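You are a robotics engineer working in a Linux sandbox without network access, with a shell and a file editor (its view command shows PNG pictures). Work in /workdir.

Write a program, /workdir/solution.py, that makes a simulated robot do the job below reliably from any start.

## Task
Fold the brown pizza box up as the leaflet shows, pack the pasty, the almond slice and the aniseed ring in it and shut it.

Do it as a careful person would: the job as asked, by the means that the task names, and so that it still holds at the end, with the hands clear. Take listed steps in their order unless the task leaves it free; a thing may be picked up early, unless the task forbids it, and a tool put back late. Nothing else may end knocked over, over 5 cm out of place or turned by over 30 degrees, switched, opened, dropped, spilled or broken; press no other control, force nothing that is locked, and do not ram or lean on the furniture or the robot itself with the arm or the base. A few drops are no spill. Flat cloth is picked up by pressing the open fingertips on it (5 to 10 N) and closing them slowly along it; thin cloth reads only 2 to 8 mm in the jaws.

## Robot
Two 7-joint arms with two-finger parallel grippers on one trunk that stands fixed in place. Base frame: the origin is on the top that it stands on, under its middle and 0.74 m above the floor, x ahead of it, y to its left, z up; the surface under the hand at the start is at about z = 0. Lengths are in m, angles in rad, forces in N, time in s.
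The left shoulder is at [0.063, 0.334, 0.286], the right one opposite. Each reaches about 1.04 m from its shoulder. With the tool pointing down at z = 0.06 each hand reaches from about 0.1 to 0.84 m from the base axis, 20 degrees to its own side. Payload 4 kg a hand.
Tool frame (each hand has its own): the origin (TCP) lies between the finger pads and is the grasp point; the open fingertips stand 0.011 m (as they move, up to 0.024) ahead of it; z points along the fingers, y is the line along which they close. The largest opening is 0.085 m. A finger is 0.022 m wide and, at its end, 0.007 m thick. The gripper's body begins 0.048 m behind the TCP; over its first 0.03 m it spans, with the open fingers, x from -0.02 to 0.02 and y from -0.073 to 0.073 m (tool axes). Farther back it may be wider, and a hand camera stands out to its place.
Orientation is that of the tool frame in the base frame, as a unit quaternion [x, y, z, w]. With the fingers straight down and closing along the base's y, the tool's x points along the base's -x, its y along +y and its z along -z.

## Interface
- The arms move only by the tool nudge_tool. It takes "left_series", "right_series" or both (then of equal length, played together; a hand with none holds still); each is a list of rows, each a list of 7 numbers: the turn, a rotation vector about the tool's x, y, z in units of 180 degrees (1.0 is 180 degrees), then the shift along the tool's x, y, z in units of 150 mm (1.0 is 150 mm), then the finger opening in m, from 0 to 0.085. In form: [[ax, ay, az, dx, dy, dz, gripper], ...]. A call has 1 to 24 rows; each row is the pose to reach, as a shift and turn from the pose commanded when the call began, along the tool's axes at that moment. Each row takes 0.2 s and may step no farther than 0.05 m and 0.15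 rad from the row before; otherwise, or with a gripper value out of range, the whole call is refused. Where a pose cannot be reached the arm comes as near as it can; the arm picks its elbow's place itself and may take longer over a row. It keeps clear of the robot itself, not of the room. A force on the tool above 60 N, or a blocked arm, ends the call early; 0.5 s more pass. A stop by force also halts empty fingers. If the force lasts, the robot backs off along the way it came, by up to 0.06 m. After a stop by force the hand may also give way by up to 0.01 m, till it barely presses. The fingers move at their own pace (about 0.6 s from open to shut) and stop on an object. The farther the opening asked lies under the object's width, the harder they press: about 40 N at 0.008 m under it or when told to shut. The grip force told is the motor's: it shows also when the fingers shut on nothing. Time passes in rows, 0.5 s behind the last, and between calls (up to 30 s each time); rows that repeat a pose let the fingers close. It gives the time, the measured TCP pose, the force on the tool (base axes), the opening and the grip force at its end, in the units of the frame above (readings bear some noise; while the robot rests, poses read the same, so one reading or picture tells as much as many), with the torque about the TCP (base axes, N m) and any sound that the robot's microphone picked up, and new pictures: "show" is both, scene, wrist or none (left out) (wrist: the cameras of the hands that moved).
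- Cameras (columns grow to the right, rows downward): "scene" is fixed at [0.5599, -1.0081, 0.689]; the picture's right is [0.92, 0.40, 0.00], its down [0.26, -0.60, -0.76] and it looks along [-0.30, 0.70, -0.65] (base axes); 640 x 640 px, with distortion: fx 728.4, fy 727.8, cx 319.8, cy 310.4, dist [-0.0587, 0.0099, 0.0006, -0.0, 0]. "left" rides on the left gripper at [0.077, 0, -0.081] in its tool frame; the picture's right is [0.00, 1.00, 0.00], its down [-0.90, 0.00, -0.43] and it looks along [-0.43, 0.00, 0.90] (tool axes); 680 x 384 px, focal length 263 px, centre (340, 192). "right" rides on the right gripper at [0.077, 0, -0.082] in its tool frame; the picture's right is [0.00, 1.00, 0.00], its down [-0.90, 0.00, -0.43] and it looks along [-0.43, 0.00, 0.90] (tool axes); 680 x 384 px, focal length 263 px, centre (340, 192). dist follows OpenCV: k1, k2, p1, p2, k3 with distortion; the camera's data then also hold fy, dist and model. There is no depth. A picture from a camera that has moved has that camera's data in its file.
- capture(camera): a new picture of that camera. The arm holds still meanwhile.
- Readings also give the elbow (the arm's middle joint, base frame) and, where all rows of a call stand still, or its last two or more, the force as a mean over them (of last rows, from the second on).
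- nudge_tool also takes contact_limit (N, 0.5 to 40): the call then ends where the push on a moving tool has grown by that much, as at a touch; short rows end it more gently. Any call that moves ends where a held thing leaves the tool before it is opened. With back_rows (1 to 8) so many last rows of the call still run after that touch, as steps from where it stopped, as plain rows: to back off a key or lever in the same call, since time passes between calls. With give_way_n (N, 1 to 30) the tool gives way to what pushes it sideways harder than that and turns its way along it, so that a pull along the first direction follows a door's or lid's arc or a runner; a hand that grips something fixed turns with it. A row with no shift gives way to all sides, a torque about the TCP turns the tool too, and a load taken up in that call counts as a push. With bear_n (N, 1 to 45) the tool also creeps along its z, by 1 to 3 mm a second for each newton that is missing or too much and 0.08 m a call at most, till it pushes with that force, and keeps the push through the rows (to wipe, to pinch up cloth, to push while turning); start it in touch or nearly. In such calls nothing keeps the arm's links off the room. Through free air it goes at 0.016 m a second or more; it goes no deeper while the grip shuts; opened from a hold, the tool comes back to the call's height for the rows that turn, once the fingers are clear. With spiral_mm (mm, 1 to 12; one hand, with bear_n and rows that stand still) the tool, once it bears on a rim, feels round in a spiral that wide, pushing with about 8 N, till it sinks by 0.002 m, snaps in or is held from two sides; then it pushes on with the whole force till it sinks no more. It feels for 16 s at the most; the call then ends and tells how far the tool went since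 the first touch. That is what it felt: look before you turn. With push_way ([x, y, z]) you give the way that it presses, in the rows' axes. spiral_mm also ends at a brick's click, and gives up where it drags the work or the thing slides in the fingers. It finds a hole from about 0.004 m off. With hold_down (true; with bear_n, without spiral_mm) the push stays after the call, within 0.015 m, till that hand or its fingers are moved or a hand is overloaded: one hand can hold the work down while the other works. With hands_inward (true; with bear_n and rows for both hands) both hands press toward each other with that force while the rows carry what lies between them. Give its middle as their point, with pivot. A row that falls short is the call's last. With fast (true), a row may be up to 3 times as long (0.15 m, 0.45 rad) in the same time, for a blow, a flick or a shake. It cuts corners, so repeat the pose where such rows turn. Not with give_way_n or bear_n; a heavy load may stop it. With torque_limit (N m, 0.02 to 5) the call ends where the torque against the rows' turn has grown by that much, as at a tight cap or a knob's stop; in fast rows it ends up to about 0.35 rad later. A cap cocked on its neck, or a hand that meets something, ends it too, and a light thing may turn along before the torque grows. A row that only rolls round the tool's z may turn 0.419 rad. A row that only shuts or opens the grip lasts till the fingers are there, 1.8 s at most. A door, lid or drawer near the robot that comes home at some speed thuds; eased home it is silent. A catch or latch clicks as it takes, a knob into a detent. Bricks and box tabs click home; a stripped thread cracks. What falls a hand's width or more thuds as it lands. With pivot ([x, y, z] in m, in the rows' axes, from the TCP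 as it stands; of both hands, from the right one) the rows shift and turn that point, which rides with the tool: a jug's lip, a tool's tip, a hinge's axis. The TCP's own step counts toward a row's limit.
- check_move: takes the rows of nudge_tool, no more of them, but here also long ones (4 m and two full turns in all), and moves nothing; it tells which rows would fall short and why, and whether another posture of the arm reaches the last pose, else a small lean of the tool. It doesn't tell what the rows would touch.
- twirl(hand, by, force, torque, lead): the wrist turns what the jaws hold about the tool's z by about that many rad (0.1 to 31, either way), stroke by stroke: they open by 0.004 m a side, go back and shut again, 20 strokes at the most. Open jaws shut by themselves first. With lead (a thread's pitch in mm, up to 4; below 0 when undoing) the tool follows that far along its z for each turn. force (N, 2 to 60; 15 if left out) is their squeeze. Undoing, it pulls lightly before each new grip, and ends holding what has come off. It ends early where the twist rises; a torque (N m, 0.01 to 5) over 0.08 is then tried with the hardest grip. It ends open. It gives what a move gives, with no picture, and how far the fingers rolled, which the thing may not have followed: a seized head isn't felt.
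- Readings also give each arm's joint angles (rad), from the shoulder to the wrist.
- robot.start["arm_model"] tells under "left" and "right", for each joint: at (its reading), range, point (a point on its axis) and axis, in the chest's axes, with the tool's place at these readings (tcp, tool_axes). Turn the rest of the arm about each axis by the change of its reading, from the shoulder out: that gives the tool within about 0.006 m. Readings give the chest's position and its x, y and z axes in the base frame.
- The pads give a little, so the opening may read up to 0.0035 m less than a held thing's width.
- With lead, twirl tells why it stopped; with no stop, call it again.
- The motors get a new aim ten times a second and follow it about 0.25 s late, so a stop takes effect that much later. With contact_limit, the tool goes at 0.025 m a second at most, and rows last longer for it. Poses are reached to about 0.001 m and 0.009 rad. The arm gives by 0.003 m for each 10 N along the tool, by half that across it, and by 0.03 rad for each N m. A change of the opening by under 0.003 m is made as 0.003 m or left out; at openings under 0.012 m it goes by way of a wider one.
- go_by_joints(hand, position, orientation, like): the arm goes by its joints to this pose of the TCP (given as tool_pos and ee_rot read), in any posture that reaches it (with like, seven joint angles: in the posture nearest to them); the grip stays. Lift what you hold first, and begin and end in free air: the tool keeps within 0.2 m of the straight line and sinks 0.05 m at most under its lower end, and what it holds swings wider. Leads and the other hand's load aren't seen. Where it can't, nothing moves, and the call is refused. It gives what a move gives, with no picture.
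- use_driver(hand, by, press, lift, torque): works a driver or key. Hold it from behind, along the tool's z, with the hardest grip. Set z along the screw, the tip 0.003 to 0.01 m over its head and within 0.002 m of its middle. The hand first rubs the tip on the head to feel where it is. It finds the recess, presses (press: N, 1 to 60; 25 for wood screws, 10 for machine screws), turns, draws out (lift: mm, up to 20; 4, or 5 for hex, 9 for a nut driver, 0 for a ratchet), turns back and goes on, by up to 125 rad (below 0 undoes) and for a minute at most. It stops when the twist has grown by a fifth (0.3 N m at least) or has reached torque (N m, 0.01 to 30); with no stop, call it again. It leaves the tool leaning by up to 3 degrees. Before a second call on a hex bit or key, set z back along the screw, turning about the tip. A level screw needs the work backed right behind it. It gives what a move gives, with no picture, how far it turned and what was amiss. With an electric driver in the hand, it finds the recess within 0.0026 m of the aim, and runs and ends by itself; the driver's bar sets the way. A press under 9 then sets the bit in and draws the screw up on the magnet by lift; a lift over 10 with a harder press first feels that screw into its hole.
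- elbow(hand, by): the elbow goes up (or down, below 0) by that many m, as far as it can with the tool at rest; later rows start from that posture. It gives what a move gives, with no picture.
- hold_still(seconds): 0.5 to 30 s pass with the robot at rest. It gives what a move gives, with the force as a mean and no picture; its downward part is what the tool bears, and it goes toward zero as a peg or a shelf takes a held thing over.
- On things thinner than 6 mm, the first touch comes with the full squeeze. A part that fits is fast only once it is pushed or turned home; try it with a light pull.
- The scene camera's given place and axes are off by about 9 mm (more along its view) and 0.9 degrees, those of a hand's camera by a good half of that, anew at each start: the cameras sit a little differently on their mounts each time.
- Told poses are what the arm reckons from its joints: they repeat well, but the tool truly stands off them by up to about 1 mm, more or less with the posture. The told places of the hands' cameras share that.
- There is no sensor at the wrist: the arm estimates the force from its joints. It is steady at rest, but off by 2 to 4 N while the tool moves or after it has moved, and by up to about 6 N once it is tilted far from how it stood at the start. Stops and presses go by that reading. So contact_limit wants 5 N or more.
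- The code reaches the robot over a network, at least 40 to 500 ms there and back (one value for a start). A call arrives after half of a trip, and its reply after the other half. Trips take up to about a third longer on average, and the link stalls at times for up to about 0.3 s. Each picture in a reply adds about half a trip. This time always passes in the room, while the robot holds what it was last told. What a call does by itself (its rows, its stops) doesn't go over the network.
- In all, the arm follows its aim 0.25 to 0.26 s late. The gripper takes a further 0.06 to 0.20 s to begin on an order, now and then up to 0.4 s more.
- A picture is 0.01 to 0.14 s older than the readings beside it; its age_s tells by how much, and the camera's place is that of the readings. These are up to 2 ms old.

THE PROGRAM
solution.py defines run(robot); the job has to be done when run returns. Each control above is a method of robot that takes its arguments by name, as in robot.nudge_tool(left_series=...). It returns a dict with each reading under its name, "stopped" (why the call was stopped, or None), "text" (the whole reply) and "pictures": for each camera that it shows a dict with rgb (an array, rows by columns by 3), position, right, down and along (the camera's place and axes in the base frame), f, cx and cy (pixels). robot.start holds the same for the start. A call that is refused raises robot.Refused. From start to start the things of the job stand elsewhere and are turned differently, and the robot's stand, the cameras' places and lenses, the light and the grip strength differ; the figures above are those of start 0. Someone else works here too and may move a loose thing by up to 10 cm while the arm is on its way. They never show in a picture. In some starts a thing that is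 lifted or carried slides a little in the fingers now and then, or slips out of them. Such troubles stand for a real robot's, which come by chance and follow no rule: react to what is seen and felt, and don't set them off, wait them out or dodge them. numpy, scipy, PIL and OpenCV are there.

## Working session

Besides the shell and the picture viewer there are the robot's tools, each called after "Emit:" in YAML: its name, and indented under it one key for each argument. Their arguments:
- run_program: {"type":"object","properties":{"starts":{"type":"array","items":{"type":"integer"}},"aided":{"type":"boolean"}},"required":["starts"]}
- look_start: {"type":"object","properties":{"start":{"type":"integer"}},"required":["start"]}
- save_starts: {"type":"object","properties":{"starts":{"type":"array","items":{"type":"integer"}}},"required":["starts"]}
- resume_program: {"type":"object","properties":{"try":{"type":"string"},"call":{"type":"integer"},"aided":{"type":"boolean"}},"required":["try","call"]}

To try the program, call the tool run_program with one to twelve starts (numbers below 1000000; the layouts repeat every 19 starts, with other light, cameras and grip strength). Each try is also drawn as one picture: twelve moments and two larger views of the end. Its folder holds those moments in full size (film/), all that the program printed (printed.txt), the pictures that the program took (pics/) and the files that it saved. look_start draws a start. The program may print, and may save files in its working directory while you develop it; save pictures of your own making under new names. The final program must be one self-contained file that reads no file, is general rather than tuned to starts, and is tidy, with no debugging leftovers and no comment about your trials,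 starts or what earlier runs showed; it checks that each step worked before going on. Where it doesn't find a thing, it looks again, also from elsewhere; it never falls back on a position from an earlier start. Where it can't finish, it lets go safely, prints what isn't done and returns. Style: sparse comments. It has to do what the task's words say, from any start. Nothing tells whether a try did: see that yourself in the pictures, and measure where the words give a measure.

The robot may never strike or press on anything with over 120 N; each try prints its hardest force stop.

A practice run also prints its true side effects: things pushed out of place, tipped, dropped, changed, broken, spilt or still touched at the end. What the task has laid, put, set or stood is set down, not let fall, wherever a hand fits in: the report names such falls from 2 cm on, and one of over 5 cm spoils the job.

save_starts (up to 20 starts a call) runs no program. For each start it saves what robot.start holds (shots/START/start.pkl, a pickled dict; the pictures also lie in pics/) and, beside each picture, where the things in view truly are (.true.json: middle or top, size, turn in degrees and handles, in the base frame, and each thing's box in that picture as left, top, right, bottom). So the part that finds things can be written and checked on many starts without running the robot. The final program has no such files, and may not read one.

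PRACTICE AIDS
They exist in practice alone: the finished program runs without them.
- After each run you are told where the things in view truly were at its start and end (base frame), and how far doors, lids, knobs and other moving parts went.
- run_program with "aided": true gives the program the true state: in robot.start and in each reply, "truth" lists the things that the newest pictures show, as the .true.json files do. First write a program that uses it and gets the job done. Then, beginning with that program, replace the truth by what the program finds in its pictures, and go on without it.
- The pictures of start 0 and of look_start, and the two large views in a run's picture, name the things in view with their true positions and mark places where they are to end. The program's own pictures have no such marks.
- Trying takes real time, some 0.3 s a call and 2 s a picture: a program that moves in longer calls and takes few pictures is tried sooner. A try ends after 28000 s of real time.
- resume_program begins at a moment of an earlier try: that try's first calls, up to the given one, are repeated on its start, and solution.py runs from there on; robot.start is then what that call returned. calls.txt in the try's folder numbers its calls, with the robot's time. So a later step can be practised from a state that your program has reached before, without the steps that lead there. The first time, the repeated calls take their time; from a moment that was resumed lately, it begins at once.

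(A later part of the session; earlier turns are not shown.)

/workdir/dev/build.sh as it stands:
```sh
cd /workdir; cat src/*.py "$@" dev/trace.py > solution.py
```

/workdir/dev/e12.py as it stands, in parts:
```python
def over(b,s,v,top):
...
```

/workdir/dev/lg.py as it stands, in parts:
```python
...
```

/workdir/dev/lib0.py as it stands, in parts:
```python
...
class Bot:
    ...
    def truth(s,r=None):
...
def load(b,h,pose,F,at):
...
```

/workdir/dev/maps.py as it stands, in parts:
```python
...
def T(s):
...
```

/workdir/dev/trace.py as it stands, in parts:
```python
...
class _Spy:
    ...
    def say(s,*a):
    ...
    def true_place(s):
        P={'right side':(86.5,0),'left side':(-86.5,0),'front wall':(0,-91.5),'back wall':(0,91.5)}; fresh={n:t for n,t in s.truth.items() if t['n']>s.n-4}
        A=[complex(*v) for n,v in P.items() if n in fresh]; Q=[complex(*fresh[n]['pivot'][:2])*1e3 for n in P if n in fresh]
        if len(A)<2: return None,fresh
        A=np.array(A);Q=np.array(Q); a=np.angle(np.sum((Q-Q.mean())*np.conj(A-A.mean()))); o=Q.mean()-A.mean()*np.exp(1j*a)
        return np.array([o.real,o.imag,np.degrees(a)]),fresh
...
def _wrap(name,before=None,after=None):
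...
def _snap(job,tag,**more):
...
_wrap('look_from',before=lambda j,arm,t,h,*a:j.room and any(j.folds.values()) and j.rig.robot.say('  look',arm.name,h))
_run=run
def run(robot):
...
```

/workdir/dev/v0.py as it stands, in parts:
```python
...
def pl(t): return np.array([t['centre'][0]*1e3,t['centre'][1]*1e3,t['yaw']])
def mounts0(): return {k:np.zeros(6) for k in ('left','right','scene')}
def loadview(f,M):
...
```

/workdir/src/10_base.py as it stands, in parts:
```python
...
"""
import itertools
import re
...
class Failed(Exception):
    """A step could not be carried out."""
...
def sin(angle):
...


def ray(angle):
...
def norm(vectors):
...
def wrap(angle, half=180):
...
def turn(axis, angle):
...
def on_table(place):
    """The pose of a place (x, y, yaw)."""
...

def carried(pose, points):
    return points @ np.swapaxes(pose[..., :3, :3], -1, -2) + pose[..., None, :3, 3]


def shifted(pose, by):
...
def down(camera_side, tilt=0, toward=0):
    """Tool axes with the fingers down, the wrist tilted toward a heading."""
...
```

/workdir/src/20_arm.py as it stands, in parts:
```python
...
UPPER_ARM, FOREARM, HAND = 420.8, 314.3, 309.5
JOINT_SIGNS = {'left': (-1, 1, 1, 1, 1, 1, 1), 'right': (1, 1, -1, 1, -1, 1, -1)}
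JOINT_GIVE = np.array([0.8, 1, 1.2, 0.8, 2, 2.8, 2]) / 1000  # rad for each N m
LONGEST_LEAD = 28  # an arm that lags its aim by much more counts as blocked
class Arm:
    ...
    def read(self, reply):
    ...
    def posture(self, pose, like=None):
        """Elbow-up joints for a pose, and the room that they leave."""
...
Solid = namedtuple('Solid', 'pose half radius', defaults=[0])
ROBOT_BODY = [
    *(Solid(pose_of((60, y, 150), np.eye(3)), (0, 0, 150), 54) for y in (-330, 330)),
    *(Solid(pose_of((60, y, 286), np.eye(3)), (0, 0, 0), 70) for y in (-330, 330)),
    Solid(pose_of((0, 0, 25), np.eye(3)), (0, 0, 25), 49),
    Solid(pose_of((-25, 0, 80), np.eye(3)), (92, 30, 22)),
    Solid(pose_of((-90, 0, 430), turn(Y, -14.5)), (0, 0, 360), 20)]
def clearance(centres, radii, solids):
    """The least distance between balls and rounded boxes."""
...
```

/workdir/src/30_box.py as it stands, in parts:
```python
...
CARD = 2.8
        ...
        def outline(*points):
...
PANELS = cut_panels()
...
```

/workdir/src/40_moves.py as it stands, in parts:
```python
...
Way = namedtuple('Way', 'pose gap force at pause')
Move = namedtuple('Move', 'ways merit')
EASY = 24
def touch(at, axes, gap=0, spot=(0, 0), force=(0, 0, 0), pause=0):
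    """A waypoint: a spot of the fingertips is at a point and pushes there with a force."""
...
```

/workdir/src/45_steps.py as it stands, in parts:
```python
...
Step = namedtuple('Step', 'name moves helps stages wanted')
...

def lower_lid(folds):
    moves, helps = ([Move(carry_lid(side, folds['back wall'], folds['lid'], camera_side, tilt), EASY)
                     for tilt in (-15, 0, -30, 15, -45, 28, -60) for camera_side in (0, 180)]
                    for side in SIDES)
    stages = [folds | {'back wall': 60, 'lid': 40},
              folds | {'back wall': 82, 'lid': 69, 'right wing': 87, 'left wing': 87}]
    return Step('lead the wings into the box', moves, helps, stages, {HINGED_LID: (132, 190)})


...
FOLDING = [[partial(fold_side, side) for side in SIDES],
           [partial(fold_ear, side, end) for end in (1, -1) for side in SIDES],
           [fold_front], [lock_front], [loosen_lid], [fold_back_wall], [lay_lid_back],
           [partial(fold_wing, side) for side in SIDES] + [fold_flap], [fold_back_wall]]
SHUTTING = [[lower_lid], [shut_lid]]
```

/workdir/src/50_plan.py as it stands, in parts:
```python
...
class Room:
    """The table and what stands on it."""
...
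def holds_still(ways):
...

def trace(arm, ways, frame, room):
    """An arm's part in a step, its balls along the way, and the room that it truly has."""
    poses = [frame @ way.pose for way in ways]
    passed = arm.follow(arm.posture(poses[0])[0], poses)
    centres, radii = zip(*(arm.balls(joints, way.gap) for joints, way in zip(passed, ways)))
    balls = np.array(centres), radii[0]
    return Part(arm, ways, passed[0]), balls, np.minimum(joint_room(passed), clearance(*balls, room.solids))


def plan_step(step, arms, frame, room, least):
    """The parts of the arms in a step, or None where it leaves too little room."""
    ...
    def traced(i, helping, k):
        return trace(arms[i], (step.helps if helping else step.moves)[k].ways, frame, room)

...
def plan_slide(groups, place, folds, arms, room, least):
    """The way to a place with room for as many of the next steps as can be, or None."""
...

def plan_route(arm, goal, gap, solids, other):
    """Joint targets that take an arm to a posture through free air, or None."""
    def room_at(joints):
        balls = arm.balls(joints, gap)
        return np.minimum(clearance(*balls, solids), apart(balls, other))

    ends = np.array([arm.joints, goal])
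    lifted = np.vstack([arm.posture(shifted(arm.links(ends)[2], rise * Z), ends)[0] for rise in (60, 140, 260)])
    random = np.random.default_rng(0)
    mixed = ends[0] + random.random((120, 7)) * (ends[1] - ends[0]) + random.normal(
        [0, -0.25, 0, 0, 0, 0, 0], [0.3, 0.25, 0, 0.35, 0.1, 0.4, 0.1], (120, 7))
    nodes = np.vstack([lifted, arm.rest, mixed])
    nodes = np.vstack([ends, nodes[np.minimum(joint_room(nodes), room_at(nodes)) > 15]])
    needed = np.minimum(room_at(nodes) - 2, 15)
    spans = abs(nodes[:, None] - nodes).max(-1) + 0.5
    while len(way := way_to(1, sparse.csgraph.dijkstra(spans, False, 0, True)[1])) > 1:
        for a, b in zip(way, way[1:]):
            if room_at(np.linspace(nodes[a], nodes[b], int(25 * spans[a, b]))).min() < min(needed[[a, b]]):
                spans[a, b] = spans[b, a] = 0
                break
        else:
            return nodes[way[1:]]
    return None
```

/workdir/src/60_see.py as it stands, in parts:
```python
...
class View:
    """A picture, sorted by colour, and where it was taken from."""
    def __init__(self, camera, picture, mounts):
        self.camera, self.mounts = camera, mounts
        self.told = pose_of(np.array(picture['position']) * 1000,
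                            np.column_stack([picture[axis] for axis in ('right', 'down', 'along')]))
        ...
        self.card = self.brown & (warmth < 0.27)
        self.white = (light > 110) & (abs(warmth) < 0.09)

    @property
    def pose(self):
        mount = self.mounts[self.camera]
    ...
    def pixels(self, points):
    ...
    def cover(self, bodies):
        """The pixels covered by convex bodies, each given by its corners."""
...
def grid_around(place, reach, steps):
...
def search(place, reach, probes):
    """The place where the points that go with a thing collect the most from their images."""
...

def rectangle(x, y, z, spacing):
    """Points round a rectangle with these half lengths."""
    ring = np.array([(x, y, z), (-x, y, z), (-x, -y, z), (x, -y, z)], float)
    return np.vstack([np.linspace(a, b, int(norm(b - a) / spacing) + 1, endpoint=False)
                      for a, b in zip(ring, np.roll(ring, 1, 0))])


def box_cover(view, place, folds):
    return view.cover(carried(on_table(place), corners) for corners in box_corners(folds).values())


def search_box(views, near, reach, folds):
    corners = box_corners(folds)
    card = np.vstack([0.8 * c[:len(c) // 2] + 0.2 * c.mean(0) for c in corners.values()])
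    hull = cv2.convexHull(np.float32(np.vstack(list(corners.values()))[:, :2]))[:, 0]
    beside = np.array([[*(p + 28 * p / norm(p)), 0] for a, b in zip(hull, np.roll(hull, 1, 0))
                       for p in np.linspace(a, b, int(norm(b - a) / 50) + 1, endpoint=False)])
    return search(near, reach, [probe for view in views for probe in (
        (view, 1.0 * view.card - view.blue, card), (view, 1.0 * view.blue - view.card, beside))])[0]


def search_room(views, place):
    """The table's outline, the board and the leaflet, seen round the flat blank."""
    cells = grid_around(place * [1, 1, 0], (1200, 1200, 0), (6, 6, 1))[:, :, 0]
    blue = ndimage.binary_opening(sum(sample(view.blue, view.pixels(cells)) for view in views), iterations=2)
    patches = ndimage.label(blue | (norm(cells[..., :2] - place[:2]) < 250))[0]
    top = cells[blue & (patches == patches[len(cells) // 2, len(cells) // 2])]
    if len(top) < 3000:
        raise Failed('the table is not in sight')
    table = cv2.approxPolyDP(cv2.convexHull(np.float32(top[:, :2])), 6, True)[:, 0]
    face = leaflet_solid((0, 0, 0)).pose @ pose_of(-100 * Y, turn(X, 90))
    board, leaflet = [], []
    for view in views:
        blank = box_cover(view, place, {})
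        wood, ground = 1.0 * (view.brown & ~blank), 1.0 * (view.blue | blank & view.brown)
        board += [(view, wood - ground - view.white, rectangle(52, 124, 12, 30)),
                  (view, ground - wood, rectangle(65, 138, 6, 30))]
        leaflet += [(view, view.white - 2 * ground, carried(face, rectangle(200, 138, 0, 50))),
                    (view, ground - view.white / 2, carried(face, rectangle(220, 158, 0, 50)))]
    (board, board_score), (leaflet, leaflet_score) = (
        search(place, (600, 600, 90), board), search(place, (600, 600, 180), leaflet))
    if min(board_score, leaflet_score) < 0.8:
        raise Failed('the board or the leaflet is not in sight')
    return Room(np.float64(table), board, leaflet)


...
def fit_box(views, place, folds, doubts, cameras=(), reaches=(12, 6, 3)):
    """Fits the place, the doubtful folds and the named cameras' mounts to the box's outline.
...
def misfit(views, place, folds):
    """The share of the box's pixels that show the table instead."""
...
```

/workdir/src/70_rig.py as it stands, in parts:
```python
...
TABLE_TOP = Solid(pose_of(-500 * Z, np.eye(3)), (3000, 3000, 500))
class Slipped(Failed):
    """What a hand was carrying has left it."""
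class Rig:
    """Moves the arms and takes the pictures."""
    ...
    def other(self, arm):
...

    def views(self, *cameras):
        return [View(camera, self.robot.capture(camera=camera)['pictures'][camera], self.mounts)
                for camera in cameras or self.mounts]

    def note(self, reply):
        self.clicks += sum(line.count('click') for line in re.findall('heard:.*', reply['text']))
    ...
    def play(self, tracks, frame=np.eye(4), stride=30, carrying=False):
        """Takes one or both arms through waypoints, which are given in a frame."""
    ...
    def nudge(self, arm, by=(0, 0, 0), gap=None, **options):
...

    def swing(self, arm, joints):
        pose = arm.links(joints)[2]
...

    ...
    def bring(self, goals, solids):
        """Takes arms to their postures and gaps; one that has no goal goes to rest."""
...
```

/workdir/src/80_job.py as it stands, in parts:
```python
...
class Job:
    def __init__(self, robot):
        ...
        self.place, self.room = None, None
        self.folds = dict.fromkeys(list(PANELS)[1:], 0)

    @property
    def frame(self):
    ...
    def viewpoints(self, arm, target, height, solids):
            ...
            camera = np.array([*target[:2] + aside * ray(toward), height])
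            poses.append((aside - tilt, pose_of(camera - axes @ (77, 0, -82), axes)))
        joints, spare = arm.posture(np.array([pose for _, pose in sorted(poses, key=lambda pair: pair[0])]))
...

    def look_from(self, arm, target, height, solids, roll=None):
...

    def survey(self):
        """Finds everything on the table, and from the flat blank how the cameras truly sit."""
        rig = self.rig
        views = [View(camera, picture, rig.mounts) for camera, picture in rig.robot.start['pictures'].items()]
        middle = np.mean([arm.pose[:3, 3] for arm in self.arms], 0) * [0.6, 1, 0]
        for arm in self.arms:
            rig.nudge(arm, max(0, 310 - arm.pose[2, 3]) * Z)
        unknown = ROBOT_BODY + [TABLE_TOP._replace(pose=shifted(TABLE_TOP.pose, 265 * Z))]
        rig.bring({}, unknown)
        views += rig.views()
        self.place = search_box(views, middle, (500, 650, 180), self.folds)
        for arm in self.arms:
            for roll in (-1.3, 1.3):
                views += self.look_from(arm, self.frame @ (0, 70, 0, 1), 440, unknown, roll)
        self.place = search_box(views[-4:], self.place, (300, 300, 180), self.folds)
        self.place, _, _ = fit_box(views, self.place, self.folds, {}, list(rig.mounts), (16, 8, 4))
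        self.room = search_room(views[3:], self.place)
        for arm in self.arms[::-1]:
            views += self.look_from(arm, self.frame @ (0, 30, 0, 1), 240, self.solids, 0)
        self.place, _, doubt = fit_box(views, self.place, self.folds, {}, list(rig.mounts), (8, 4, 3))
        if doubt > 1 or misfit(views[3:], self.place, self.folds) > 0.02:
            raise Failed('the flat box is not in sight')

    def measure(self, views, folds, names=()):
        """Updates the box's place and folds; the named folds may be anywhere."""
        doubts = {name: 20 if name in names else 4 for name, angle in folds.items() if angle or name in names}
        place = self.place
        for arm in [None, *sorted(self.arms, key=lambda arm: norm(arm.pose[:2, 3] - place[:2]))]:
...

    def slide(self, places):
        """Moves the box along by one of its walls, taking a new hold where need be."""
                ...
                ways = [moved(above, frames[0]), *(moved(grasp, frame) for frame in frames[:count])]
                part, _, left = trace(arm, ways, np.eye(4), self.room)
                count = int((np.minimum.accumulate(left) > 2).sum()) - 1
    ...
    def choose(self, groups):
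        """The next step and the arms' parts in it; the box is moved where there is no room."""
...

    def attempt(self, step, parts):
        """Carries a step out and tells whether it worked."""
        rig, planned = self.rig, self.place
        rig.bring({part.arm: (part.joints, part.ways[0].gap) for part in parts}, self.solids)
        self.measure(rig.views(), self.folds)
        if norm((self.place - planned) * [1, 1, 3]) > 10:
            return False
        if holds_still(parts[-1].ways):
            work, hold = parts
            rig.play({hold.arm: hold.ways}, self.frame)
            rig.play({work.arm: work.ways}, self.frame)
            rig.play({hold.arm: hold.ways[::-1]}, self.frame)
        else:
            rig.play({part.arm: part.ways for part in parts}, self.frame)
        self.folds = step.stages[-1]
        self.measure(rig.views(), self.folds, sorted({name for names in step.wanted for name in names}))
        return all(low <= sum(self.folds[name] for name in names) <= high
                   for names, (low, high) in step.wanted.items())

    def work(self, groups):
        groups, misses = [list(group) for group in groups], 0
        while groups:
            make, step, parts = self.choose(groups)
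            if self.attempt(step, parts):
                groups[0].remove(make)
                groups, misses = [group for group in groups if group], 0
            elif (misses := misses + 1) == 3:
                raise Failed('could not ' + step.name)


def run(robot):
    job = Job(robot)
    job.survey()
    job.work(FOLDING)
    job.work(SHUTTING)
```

View /tmp/o.png

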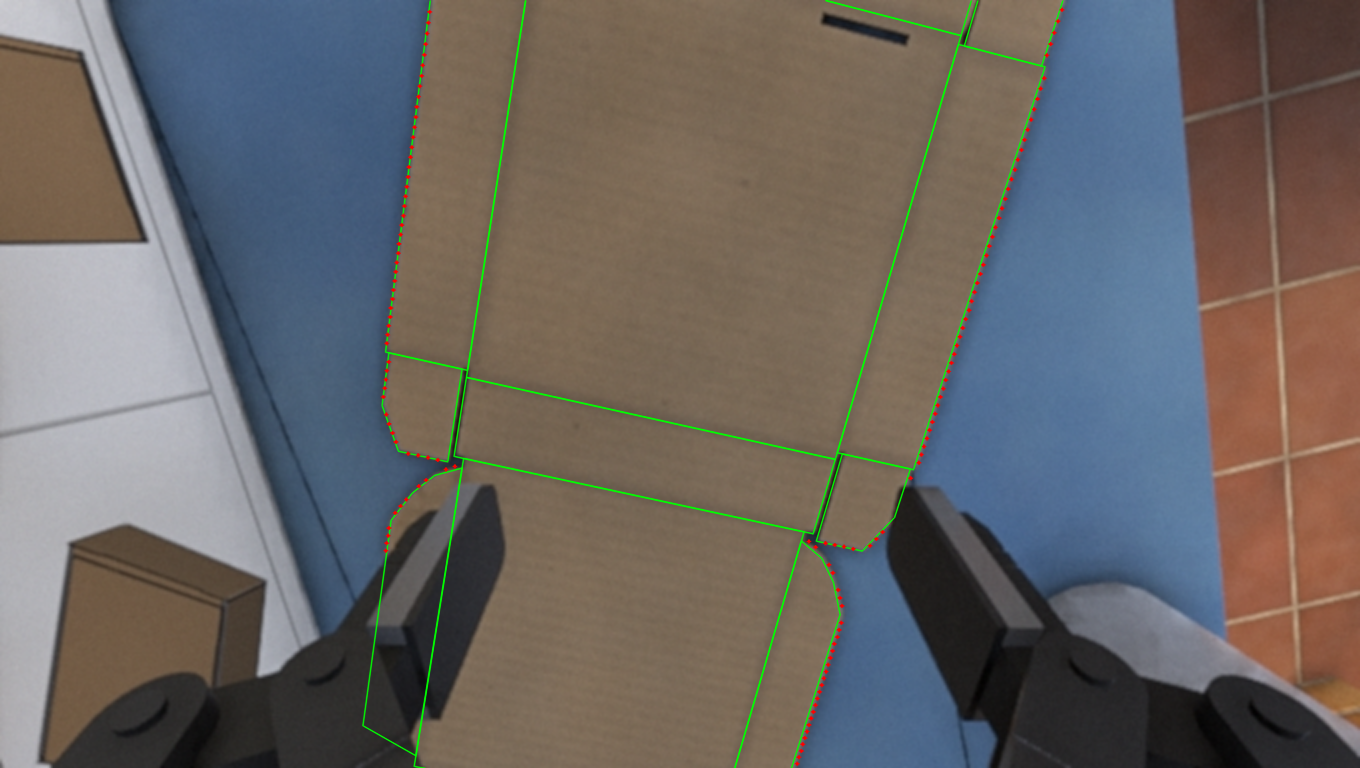

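```bash
cd /workdir; cat dev/e20.py | head -60; cat > /tmp/a.py <<'E'
exec(open('/workdir/dev/v0.py').read())
for s in range(19):
    d=T(s); o=''
    if 'baking board' not in d: continue
    B=np.linalg.inv(on_table(pl(d['baking board'])))
    for n in ('pasty','almond slice','aniseed ring'):
        if n in d: o+=f" {(B@[*pl(d[n])[:2],0,1])[:2].round()} {d[n]['yaw']-d['baking board']['yaw']:.0f} {np.int32(np.array(d[n]['size'])*1e3)}"
    print(s,o,(np.linalg.inv(on_table(pl(d['brown pizza box'])))@[*pl(d['baking board'])[:2],0,1])[:2].round(),pl(d['baking board']).round())
E
OMP_NUM_THREADS=1 python /tmp/a.py; ls runs/029_start1/pics | grep png | tail -20 | tr '\n' ' '
```

```text
def pack(b,name,u,v,cam):
    t=b.T[name]; w=t['size'][1]; p=np.array(t['centre']); R=down(t['yaw']+180)
    def go(tag,*w): b.path({'right':list(w)}); print(tag,name,f"g{b.last['right_finger_gap']*1e3:.1f} f{b.last['right_finger_force']}",b.last['right_ft_force'],b.last['text'].split('\n')[-1][:60] if b.last['stopped'] else '')
    at=lambda z,g: (np.array([p[0],p[1],z+tiplen(w)]),R,g)
    go('over',at(0.12,0.075),at(0.015,0.075))
    for d in (-1.4,-2.1,-3,-4):
        g=w+d*1e-3; go(d,at(0.015,g+0.005),at(0.015,g))
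        if b.last['right_finger_force']>2.5: break
    go('lift',at(0.1,g))
    P=lambda z,gg: b.pose((u,v,z),down(cam),w)[:2]+(gg,)
    go('in',P(100,g),P(7,g)); go('open',P(7,g+0.012),P(100,g+0.012))
def run(robot):
    b=Bot(robot); look(b); b.setbox()
    def go(tag,*w): b.path({'left':list(w)}); b.say(tag,'left')
    go('go',b.pose((60,290,110),down(90),0.05))
    crease(b,'left',(82,270),(1,0),28.5,90,100,hold=0.5); look(b); b.setbox()
    crease(b,'left',(-82,270),(-1,0),28.5,90,100,hold=0.5); look(b); b.setbox()
    crease(b,'left',(0,302.7),(0,1),29,180,164)
    b.path({'right':[(b.p['right']+Z*0.016-b.V*0.009,b.R['right'],0.06),(b.p['right']+Z*0.06-b.V*0.009,b.R['right'],0.06)]}); look(b); b.setbox()
    b.path({'right':[b.pose((0,60,90),RH,0.06)]})
    b.sync('right')
    up=press(b,'right',(0,-45),RH,0.06,(0,0,-20)); look(b); b.setbox()
    C=lambda a,k,r=150: b.pose(lidpt(a,k,r,-1.4),RC,0,(-11,0))
    E=lambda a,k: b.pose(lidpt(a,k,173,-1.4)+RC[:,2]*23,RC,0,(-11,0))
    L=lambda v,z: b.pose((0,v,z),RC,0,(11,0))
    go('eng0',L(350,90),L(350,90),L(335,1),L(305,1),E(3,9),E(8,14))
    go('eng',E(20,16),E(40,18),C(45,28,135),C(45,28,100)); look(b)
    go('eng',C(60,28,103),C(75,30,106),C(90,35,110)); b.wait(6); look(b)
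    go('back',C(75,28,110),C(55,20,110),C(45,18,140),C(35,14)); look(b)
    go('away',b.pose((0,300,200),RC,0))
    b.path({'right':up+[b.pose((0,-100,130),down(-90),0.075)]}); look(b); b.setbox()
    pack(b,'pasty',38,-15,-90); pack(b,'almond slice',-38,-35,-90); pack(b,'aniseed ring',-33,35,-90); look(b,'scene','right')
0  [ -1. -83.] 0 [84 37 22] [0. 0.] 0 [70 38 22] [ 0. 85.] 0 [54 51 20] [ 181. -178.] [ 499. -469.  -28.]
1  [  1. -83.] 0 [84 37 22] [0. 0.] 0 [70 38 22] [-1. 86.] 0 [54 51 20] [ 154. -209.] [ 553. -574.  137.]
2  [ -0. -84.] 0 [84 37 22] [ 0. -0.] 0 [70 38 22] [ 0. 84.] 0 [54 51 20] [  32. -355.] [ 624. -505.  125.]
3  [  1. -84.] 0 [84 37 22] [ 0. -0.] 0 [70 38 22] [-1. 85.] 0 [54 51 20] [ 208. -198.] [ 573. -514.  -30.]
4  [  0. -83.] 0 [84 37 22] [0. 0.] 0 [70 38 22] [-0. 85.] 0 [54 51 20] [ -80. -248.] [ 482. -607.  134.]
5  [  1. -84.] 0 [84 37 22] [0. 0.] 0 [70 38 22] [ 1. 85.] 0 [54 51 20] [-114. -275.] [ 543. -554.  150.]
6  [ -0. -84.] 0 [84 37 22] [-0.  0.] 0 [70 38 22] [-0. 85.] 0 [54 51 20] [-127. -272.] [ 524. -573.  118.]
7  [ -0. -83.] 0 [84 37 22] [ 0. -0.] 0 [70 38 22] [ 1. 86.] 0 [54 51 20] [ -54. -288.] [ 428. -561.  -44.]
8  [  0. -83.] 0 [84 37 22] [-0.  0.] 0 [70 38 22] [ 1. 85.] 0 [54 51 20] [ -23. -244.] [ 447. -560.  -46.]
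9  [  0. -84.] 0 [84 37 22] [-0.  0.] 0 [70 38 22] [ 1. 85.] 0 [54 51 20] [  28. -373.] [ 408. -507.  148.]
11  [  1. -83.] 0 [84 37 22] [0. 0.] 0 [70 38 22] [-1. 85.] 0 [54 51 20] [ 166. -230.] [ 492. -596.  -24.]
12  [  0. -83.] 0 [84 37 22] [-0.  0.] 0 [70 38 22] [-0. 85.] 0 [54 51 20] [ -97. -239.] [ 492. -623.  160.]
13  [  1. -83.] 0 [84 37 22] [0. 0.] 0 [70 38 22] [ 0. 85.] 0 [54 51 20] [ 252. -218.] [ 584. -540.  -44.]
14  [ -0. -83.] 0 [84 37 22] [-0. -0.] 0 [70 38 22] [-1. 85.] 0 [54 51 20] [ 155. -216.] [ 501. -543.  -34.]
15  [  1. -83.] 0 [84 37 22] [0. 0.] 0 [70 38 22] [ 0. 85.] 0 [54 51 20] [  36. -297.] [ 560. -578.  135.]
16  [ -0. -84.] 0 [84 37 22] [-0.  0.] 0 [70 38 22] [-0. 84.] 0 [54 51 20] [  33. -325.] [ 331. -462.  -41.]
17  [  1. -84.] 0 [84 37 22] [0. 0.] 0 [70 38 22] [-1. 85.] 0 [54 51 20] [ 240. -302.] [ 273. -482.   82.]
18  [ -0. -84.] 0 [84 37 22] [0. 0.] 0 [70 38 22] [ 1. 85.] 0 [54 51 20] [ 115. -287.] [ 560. -547.  115.]
156_left.png 157_scene.png 167_scene.png 176_scene.png 187_scene.png 191_scene.png 194_scene.png 197_scene.png 199_scene.png 202_scene.png 231_scene.png 232_right.png 
```

```bash
cd /workdir; cat > /tmp/a.py <<'E'
exec(open('/workdir/dev/v0.py').read())
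rows=[]
for f,s in (('runs/037_start1/pics/000_right.png',1),('runs/036_start17/pics/015_right.png',17),('shots/12/pics/000_right.png',12),('shots/7/pics/000_right.png',7)):
    v=loadview(f,mounts0()); b=pl(T(s)['baking board'])
    U,V=np.meshgrid(np.arange(-145,145,.7),np.arange(-70,70,.7))
    px=v.pixels(carried(on_table(b),np.dstack([V,U,U*0+26]).reshape(-1,3))).reshape(*U.shape,2).astype(np.float32)
    g=lambda im: cv2.remap(im,px[...,0],px[...,1],cv2.INTER_LINEAR)
    col=lambda x,a,b: cv2.applyColorMap(np.uint8(np.clip((g(x)-a)/(b-a),0,1)*255),cv2.COLORMAP_TURBO)
    rows.append(np.hstack([g(v.rgb[...,::-1].copy()),col(v.warmth,-.1,.6),col(v.warmth*v.light,0,70)]))
cv2.imwrite('/tmp/o.png',np.vstack(rows))
E
OMP_NUM_THREADS=1 python /tmp/a.py
```

```text
(no output)
```

View /tmp/o.png

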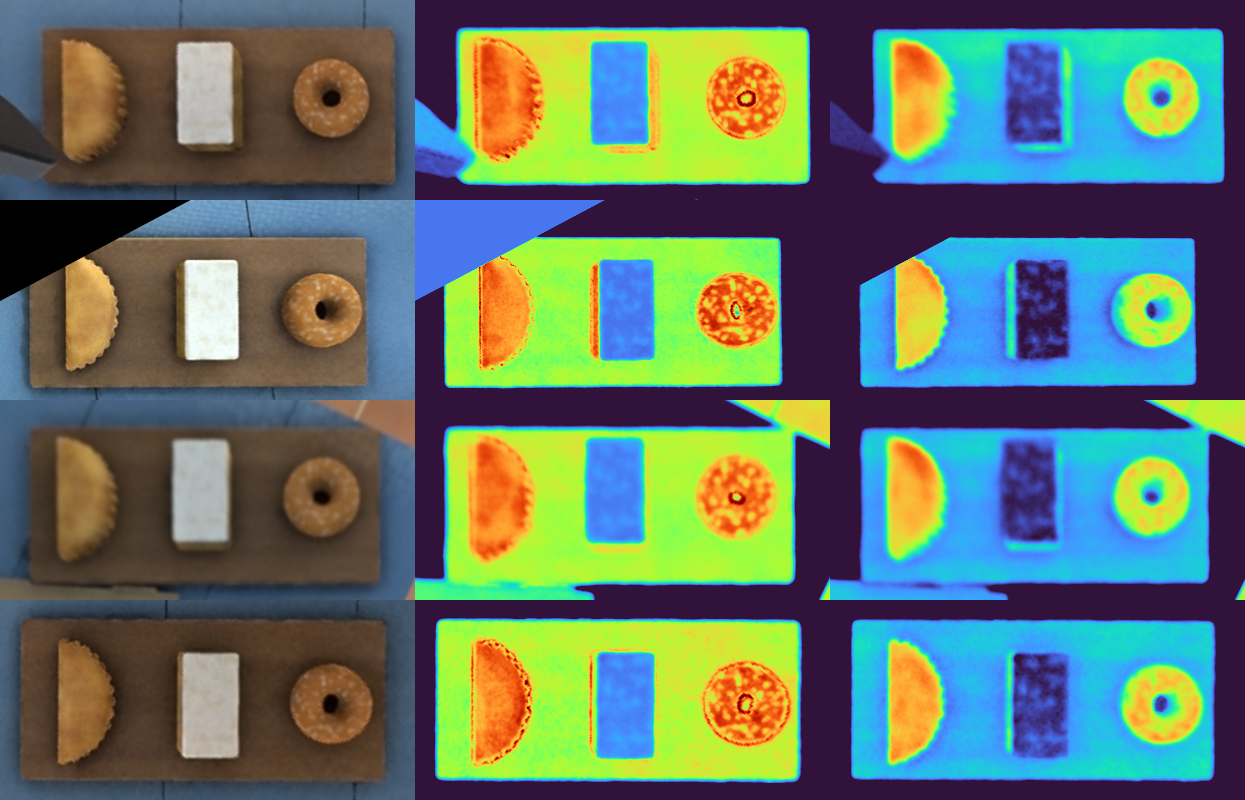

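```bash
cd /workdir
python - <<'E'
def sub(p,a,b,n=1):
    s=open(p).read(); assert s.count(a)>=1,(p,a); open(p,'w').write(s.replace(a,b))
sub('src/20_arm.py',"JOINT_SIGNS =","CAMERA = np.array([77, 0, -81.5])\nJOINT_SIGNS =")
open('src/30_box.py','a').write('''def rectangle(x, y, z, spacing):
    """Points round a rectangle with these half lengths."""
    ring = np.array([(x, y, z), (-x, y, z), (-x, -y, z), (x, -y, z)], float)
    return np.vstack([np.linspace(a, b, int(norm(b - a) / spacing) + 1, endpoint=False)
                      for a, b in zip(ring, np.roll(ring, 1, 0))])


def pasty_outline(margin):
    arc = ray(np.linspace(10, 170, 15)).T * (42 + margin, 37 + margin) - (0, 18.5)
    return np.c_[np.vstack([arc, np.linspace((-38, -18.5 - margin), (38, -18.5 - margin), 11)]), np.full(26, 7)]


def slice_outline(margin):
    return rectangle(35 + margin, 19 + margin, 22, 9)


def ring_outline(margin):
    return np.c_[(26 + margin) * ray(np.arange(0, 360, 15)).T, np.full(24, 11)]


# A pastry is gripped across its y, or at one of its other turns.
Food = namedtuple('Food', 'name outline colour width turns slot')
FOODS = [Food('pasty', pasty_outline, 'crust', 37, (0, 180), (38, 0, 90)),
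         Food('almond slice', slice_outline, 'icing', 38, (0, 180), (-38, -28, 90)),
         Food('aniseed ring', ring_outline, 'crust', 54, range(0, 360, 45), (-33, 42, 90))]


''')
s=open('src/60_see.py').read()
a=s.index('def rectangle'); b=s.index('def box_cover'); s=s[:a]+s[b:]
s=s.replace("""        self.white = (light > 110) & (abs(warmth) < 0.09)
""","""        self.white = (light > 110) & (abs(warmth) < 0.09)
        self.crust = np.interp(warmth, [0.24, 0.31], [0, 1]) * np.interp(warmth * light, [18, 40], [0, 1])
        self.icing = np.interp(abs(warmth - 0.02), [0.07, 0.14], [1, 0]) * np.interp(light, [80, 140], [0, 1])
""")
s=s.replace("""    board, leaflet = [], []
    for view in views:
        blank = box_cover(view, place, {})
        wood, ground = 1.0 * (view.brown & ~blank), 1.0 * (view.blue | blank & view.brown)
        board += [(view, wood - ground - view.white, rectangle(52, 124, 12, 30)),
                  (view, ground - wood, rectangle(65, 138, 6, 30))]
        leaflet += [(view, view.white - 2 * ground, carried(face, rectangle(200, 138, 0, 50))),
                    (view, ground - view.white / 2, carried(face, rectangle(220, 158, 0, 50)))]
    (board, board_score), (leaflet, leaflet_score) = (
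        search(place, (600, 600, 90), board), search(place, (600, 600, 180), leaflet))
""","""    probes = []
    for view in views:
        ground = 1.0 * (view.blue | box_cover(view, place, {}) & view.brown)
        probes += [(view, view.white - 2 * ground, carried(face, rectangle(200, 138, 0, 50))),
                   (view, ground - view.white / 2, carried(face, rectangle(220, 158, 0, 50)))]
    leaflet, leaflet_score = search(place, (600, 600, 180), probes)
    board, board_score = search_board(views, place, 600, place, {})
""")
s=s.replace("def search_room(",'''def search_board(views, near, reach, place, folds):
    probes = []
    for view in views:
        box = box_cover(view, place, folds)
        wood, ground = 1.0 * (view.brown & ~box), 1.0 * (view.blue | box & view.brown)
        probes += [(view, wood - ground - view.white, rectangle(52, 124, 12, 30)),
                   (view, ground - wood, rectangle(65, 138, 6, 30))]
    return search(near, (reach, reach, 90), probes)


def search_food(views, food, near, reach, level):
    """Where a pastry lies at a level near a point, or None."""
    probes = [(view, sign * getattr(view, food.colour), food.outline(-sign * margin) + level * Z)
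              for view in views for sign in (1, -1) for margin in (2, 7)]
    place, score = search((*near[:2], 0), (reach, reach, 180), probes)
    return place if score > 1.2 * len(views) else None


def search_room(''')
open('src/60_see.py','w').write(s)

sub('src/50_plan.py',"def trace(arm, ways, frame, room):","def trace(arm, ways, frame, solids):")
sub('src/50_plan.py',"clearance(*balls, room.solids))\n\n\ndef plan_step","clearance(*balls, solids))\n\n\ndef plan_step")
sub('src/50_plan.py',"[k].ways, frame, room)","[k].ways, frame, room.solids)")
sub('src/80_job.py',"trace(arm, ways, np.eye(4), self.room)","trace(arm, ways, np.eye(4), self.room.solids)")
sub('src/50_plan.py',"def plan_route(",'''def free_slot(food, packed):
    """The spot nearest to a pastry's own at which it and the fingers have room in the box."""
    spots = grid_around((0, 4, 90), (60, 60, 90), (2, 2, 90)).reshape(-1, 3)
    points = carried(on_table(spots), np.vstack([food.outline(0), rectangle(11, food.width / 2 + 15, 9, 12)]))
    taken = [Solid(on_table(spot), (*other.outline(0).max(0)[:2], 50)) for other, spot in packed.items()]
    spare = np.minimum(clearance(points, 0, taken), 79 - abs(points[..., :2] - (0, 4)).max((1, 2)))
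    return spots[(40 * np.minimum(spare, 3) - norm(spots - food.slot)).argmax()]


def plan_carry(food, place, level, slot, frame, arms, solids):
    """An arm's way from above a pastry down to it, low over the wall and down to its slot."""
    def hand(at, height):
        axes = down(at[2]) @ turn(Y, lean)
        return touch((*at[:2], height), axes, food.width, (0, 0))

    best, plan = 2, None
    vias = carried(frame, np.array([(0, -60, 0), (170, -40, 0), (-170, -40, 0), (0, -190, 0), (240, 60, 0),
                                    (-240, 60, 0)]))
    for lean, arm in itertools.product((0, 12, -12, 24, -24), arms):
        low = 3 + 11 * sin(abs(lean))
        grips = [place + (0, 0, angle) for angle in food.turns]
        joints, spare = arm.posture(np.array([hand(grip, level + low).pose for grip in grips]))
        for i, via, flip in itertools.product(np.argsort(abs(joints[:, 6])), vias, (0, 1)):
            if spare[i] <= best:
                continue
            twist = wrap(wrap(slot[2] - grips[i][2], 90) + 180 * flip)
            middle, end = np.r_[via[:2], grips[i][2] + twist / 2], np.r_[slot[:2], grips[i][2] + twist]
            ways = [hand(grips[i], 75), hand(grips[i], level + low),
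                    *(hand(at, 48 + low) for at in [*np.linspace(grips[i], middle, 5), end]),
                    hand(end, CARD + low + 1), hand(end, 75)]
            part, _, left = trace(arm, ways, np.eye(4), solids)
            if left.min() > best:
                best, plan = left.min(), part
            if best > 14:
                return plan
    return plan


def plan_route(''')
sub('src/45_steps.py',"def lower_lid(",'''def reach_in(folds):
    moves = [Move([touch((*food.slot[:2], z), down(-90), 60) for food in FOODS for z in (75, 7)], EASY)]
    return Step('reach into the box', moves, [], [folds], {})


def lower_lid(''')

sub('src/70_rig.py','''    def views(self, *cameras):
        return [View(camera, self.robot.capture(camera=camera)['pictures'][camera], self.mounts)
                for camera in cameras or self.mounts]
''','''    def views(self, *cameras):
        places = {arm.name: {'position': (arm.pose @ [*CAMERA, 1])[:3] / 1000} for arm in self.arms}
        return [View(camera, self.robot.capture(camera=camera)['pictures'][camera] | places.get(camera, {}),
                     self.mounts) for camera in cameras or self.mounts]
''')
sub('src/70_rig.py','''    def swing(self, arm, joints):''','''    def let_go(self):
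        """Takes the load off both hands, frees the fingers and lifts them."""
        self.play({arm: [Way(arm.pose, arm.gap, np.zeros(3), np.zeros(3), 0)] for arm in self.arms})
        for arm in sorted(self.arms, key=lambda arm: -arm.pose[2, 3]):
            if arm.opening > 1.5 and arm.squeeze > 1:
                self.nudge(arm, gap=min(85, arm.opening + 12))
            if arm.pose[2, 3] < 100:
                self.nudge(arm, (100 - arm.pose[2, 3]) * Z)

    def grip_gently(self, arm, width):
        """Shuts the fingers bit by bit, each time from a wider gap, till they just hold."""
        for gap in np.arange(width, width - 10, -0.7):
            self.play({arm: [Way(arm.aim, gap + more, np.zeros(3), np.zeros(3), 0) for more in (5, 0)]})
            if arm.squeeze > 2.5:
                return
        raise Slipped('there is nothing between the fingers')

    def swing(self, arm, joints):''')

s=open('src/80_job.py').read()
s=s.replace("axes @ (77, 0, -82)","axes @ CAMERA")
a=s.index('    def survey'); b=s.index('    def measure')
s=s[:a]+'''    def survey(self):
        """Finds everything on the table, and from the flat blank how the cameras truly sit."""
        rig = self.rig
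        middle = np.mean([arm.pose[:3, 3] for arm in self.arms], 0) * [0.6, 1, 0]
        for arm in self.arms:
            rig.nudge(arm, max(0, 310 - arm.pose[2, 3]) * Z)
        unknown = ROBOT_BODY + [TABLE_TOP._replace(pose=shifted(TABLE_TOP.pose, 265 * Z))]
        for height, roll in ((440, 1.3), (480, 0.8), (410, 1.8)):
            rig.mounts.update({camera: np.zeros(6) for camera in rig.mounts})
            views = rig.views('left', 'right')
            rig.bring({}, unknown)
            views += rig.views()
            self.place = search_box(views, middle, (500, 650, 180), self.folds)
            for arm, sign in itertools.product(self.arms, (-1, 1)):
                views += self.look_from(arm, self.frame @ (0, 70, 0, 1), height, unknown, sign * roll)
            self.place = search_box(views[-4:], self.place, (300, 300, 180), self.folds)
            self.place, _, doubt = fit_box(views, self.place, self.folds, {}, list(rig.mounts), (16, 8, 4))
            self.room = search_room(views, self.place)
            if self.room and doubt < 1 and misfit(views, self.place, self.folds) < 0.02:
                for arm in self.arms[::-1]:
                    views += self.look_from(arm, self.frame @ (0, 30, 0, 1), 240, self.solids, 0)
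                self.place, _, _ = fit_box(views, self.place, self.folds, {}, list(rig.mounts), (8, 4, 3))
                if misfit(views[-2:], self.place, self.folds) < 0.02:
                    return
        raise Failed('the flat box, the board or the leaflet is not in sight')

'''+s[b:]
a=s.index('    def attempt')
s=s[:a]+'''    def attempt(self, step, parts):
        """Carries a step out and tells whether it worked."""
        rig, planned = self.rig, self.place
        rig.bring({part.arm: (part.joints, part.ways[0].gap) for part in parts}, self.solids)
        self.measure(rig.views(), self.folds)
        if norm((self.place - planned) * [1, 1, 3]) > 10:
            return False
        try:
            if holds_still(parts[-1].ways):
                work, hold = parts
                rig.play({hold.arm: hold.ways}, self.frame)
                rig.play({work.arm: work.ways}, self.frame)
                rig.play({hold.arm: hold.ways[::-1]}, self.frame)
            else:
                rig.play({part.arm: part.ways for part in parts}, self.frame)
        except self.troubles:
            rig.let_go()
        self.folds = step.stages[-1]
        self.measure(rig.views(), self.folds, sorted({name for names in step.wanted for name in names}))
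        return all(low <= sum(self.folds[name] for name in names) <= high
                   for names, (low, high) in step.wanted.items())

    def work(self, groups):
        groups, misses = [list(group) for group in groups], 0
        while groups:
            make, step, parts = self.choose(groups)
            if self.attempt(step, parts):
                groups[0].remove(make)
                groups, misses = [group for group in groups if group], 0
            elif (misses := misses + 1) == 3:
                raise Failed('could not ' + step.name)

    def level(self, place):
        """The height of what a pastry lies on at a place."""
        if (abs(seen_from(self.room.board, place)[:2]) < (62, 134)).all():
            return 12
        return CARD if (abs(seen_from(self.place, place)[:2]) < 90).all() else 0

    def find_food(self, food, targets):
        """Looks for a pastry from above one point after another, then from beside them."""
        for aside, target in itertools.product(((0, 0), (70, 70), (-70, -70)), targets):
            arm = min(self.arms, key=lambda arm: norm(arm.shoulder[:2] - target[:2]))
            views = self.look_from(arm, target[:2] + aside, 290, self.solids)
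            board, score = search_board(views, self.room.board, 130, self.place, self.folds)
            if score > 1.3:
                self.room.board = board
            if (place := search_food(views, food, target[:2] + aside, 200, self.level(target))) is not None:
                return place
        raise Failed(f'the {food.name} is not in sight')

    def carry(self, food, place):
        """Tries to lay a pastry into the box, and tells where the hand left it."""
        rig, level = self.rig, self.level(place)
        for least in (12, 20, None):
            spot = free_slot(food, self.packed)
            slot = np.r_[(self.frame @ [*spot[:2], 0, 1])[:2], self.place[2] + spot[2]]
            high = [solid for solid in self.solids if solid.pose[2, 3] > 45 or solid.half[2] > 45]
            if part := plan_carry(food, place, level, slot, self.frame, self.arms, high):
                break
            arm = min(self.arms, key=lambda arm: norm(arm.shoulder[:2] - place[:2]))
            places = least and plan_slide([[reach_in]], self.place, self.folds, [arm, arm], self.room, least)
            if places is None:
                raise Failed(f'there is no room to carry the {food.name}')
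            self.slide(places)
        arm, (_, grip, *over, lay, away) = part.arm, part.ways
        rig.bring({arm: (part.joints, food.width + 28)}, self.solids)
        seen = search_food(rig.views(arm.name), food, place, 40, level)
        if seen is None or norm(seen[:2] - place[:2]) > 10:
            return place
        self.measure(rig.views('scene'), self.folds)
        try:
            rig.play({arm: [grip._replace(pose=shifted(grip.pose, (seen - place) * [0.5, 0.5, 0]), gap=arm.gap)]})
            rig.grip_gently(arm, food.width)
            for ways in (over[:1], over[1:], [lay]):
                rig.play({arm: [way._replace(gap=arm.gap) for way in ways]}, stride=18, carrying=True)
            rig.nudge(arm, gap=arm.gap + 12)
            rig.play({arm: [away._replace(gap=arm.gap)]})
        except self.troubles:
            rig.let_go()
        return arm.pose[:3, 3]

    def pack(self, food):
        targets = [self.room.board, self.place]
        for _ in range(6):
            place = self.find_food(food, targets)
            spot = seen_from(self.place, place)
            if abs(carried(on_table(spot), food.outline(0))[:, :2] - (0, 4)).max() < 78:
                self.packed[food] = spot
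                return
            targets = [self.carry(food, place), self.room.board, self.place]
        raise Failed(f'the {food.name} does not stay in the fingers')

    def leave(self):
        with contextlib.suppress(*self.troubles):
            self.rig.let_go()
            if self.room:
                self.rig.bring({}, self.solids)


def run(robot):
    job = Job(robot)
    tasks = [('find the things', job.survey), ('fold the box', partial(job.work, FOLDING)),
             *((f'pack the {food.name}', partial(job.pack, food)) for food in FOODS),
             ('shut the box', partial(job.work, SHUTTING))]
    try:
        while tasks:
            tasks[0][1]()
            tasks.pop(0)
    except job.troubles as trouble:
        print(f'Stopped: {trouble}. Not done: {", ".join(name for name, _ in tasks)}.')
    job.leave()
'''
s=s.replace("        self.folds = dict.fromkeys(list(PANELS)[1:], 0)\n","        self.folds = dict.fromkeys(list(PANELS)[1:], 0)\n        self.packed = {}\n")
s=s.replace("        self.measure(rig.views('scene'), self.folds)\n        try:","        try:")
open('src/80_job.py','w').write(s)
sub('src/10_base.py',"import itertools","import contextlib\nimport itertools")
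sub('src/10_base.py',"def carried(",'''def seen_from(origin, place):
    """A place in the frame of another."""
    return (place - origin) @ turn(Z, origin[2])


def carried(''')
sub('dev/trace.py',"_run=run",'''def _food(j,r,food,t):
    t=j.rig.robot.truth.get(food.name); j.rig.robot.say('FOOD',food.name,r,'err',r-[t['centre'][0]*1e3,t['centre'][1]*1e3,t['yaw']] if t else '')
_wrap('find_food',after=_food)
_wrap('pack',before=lambda j,f:_snap(j,'pack',food=f.name))
_gg=Rig.grip_gently
def _g(r,arm,w): _gg(r,arm,w); r.robot.say(f'   grip {arm.gap:.1f} {arm.squeeze}')
Rig.grip_gently=_g
_vw=Rig.views
def _v(r,*c):
    V=_vw(r,*c)
    for v,l in zip(V,r.robot.log[-len(V):]): l['told']=v.told
    return V
Rig.views=_v
_run=run''')
E
cat >> dev/v0.py <<'E'
def runlog(run):
    d=glob.glob(f'/workdir/runs/{run}*')[0] if '_' not in run else '/workdir/runs/'+run
    log,snaps=pickle.load(open(d+'/log.pkl','rb')); caps=[l for l in log if l['call']=='capture']; F=sorted(glob.glob(d+'/pics/*.png'),key=lambda f:int(f.split('/')[-1].split('_')[0]))[-len(caps):]
    def views(a,b,M):
        V=[loadview(f,M) for f in F[a:b]]
        for v,l in zip(V,caps[a:b]): v.told=l['told']; v.n=l['n']; v.truth=l['truth']
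        return V
    return log,snaps,views
def unsnap(s): return np.array(s['place']),s['folds'],{k:np.array(v) for k,v in s['mounts'].items()},Room(*map(np.array,s['room']))
E
sh dev/build.sh; cat > /tmp/a.py <<'E'
exec(open('/workdir/dev/v0.py').read())
for f,s in (('runs/037_start1/pics/000_right.png',1),('runs/036_start17/pics/015_right.png',17),('shots/12/pics/000_right.png',12),('shots/7/pics/000_right.png',7)):
    v=loadview(f,mounts0()); b=pl(T(s)['baking board'])
    for food in FOODS:
        t=time.time()
        probes = [(view, sign * getattr(view, food.colour), food.outline(-sign * margin) + 12 * Z) for view in [v] for sign in (1, -1) for margin in (2, 7)]
        p,sc=search((*b[:2],0),(200,200,180),probes); 
        m=~v.cover([carried(on_table(p),food.outline(10)+12*Z)]); p2,s2=search((*b[:2],0),(200,200,180),[(a,im*m,c) for a,im,c in probes])
        print(s,food.name,p-pl(T(s)[food.name]),round(sc,2),round(s2,2),round(time.time()-t,1))
packed={}
for food in FOODS: packed[food]=free_slot(food,packed); print(packed[food])
E
OMP_NUM_THREADS=1 python /tmp/a.py
```

```text
1 pasty [ 8.61 -0.09  3.  ] 1.3 0.62 0.9
1 almond slice [   0.41   -2.47 -179.59] 1.97 1.31 0.8
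1 aniseed ring [   1.21   -2.43 -153.3 ] 1.66 0.92 0.8
17 pasty [-1.93  6.47 -0.52] 1.84 0.62 0.6
17 almond slice [   1.23    6.58 -179.78] 1.94 0.72 0.7
17 aniseed ring [   1.7     7.11 -108.67] 1.76 0.91 0.6
12 pasty [ 9.04  3.07 -0.37] 1.56 0.9 0.7
12 almond slice [   4.12    2.47 -180.74] 2.0 0.97 0.7
12 aniseed ring [   6.37    3.05 -187.04] 1.7 0.92 0.6
7 pasty [ 1.62 -4.61 -0.07] 1.74 0.99 0.6
7 almond slice [ 1.65 -1.23  0.3 ] 2.0 0.37 0.7
7 aniseed ring [ 5.43  1.96 51.41] 1.47 0.86 0.5
[38  0 90]
[-38 -28  90]
[-34  42  90]
```

```bash
cd /workdir; cat > dev/ed.py <<'E'
def sub(p,a,b):
    import glob
    p=glob.glob('/workdir/src/'+p+'*')[0] if p[0].isdigit() else '/workdir/'+p
    s=open(p).read(); assert s.count(a)>=1,(p,a); open(p,'w').write(s.replace(a,b))
def between(p,a,b,new):
    import glob
    p=glob.glob('/workdir/src/'+p+'*')[0]; s=open(p).read(); i=s.index(a); j=s.index(b,i+1) if b else len(s); open(p,'w').write(s[:i]+new+s[j:])
E
python - <<'E'
exec(open('dev/ed.py').read())
sub('60',"        raise Failed('the table is not in sight')","        return None")
sub('60',"""    if min(board_score, leaflet_score) < 0.8:
        raise Failed('the board or the leaflet is not in sight')
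    return Room(np.float64(table), board, leaflet)""","""    return Room(np.float64(table), board, leaflet) if min(board_score, leaflet_score) > 0.8 else None""")
E
sh dev/build.sh; python -c "import solution"
```

```text
(no output)
```

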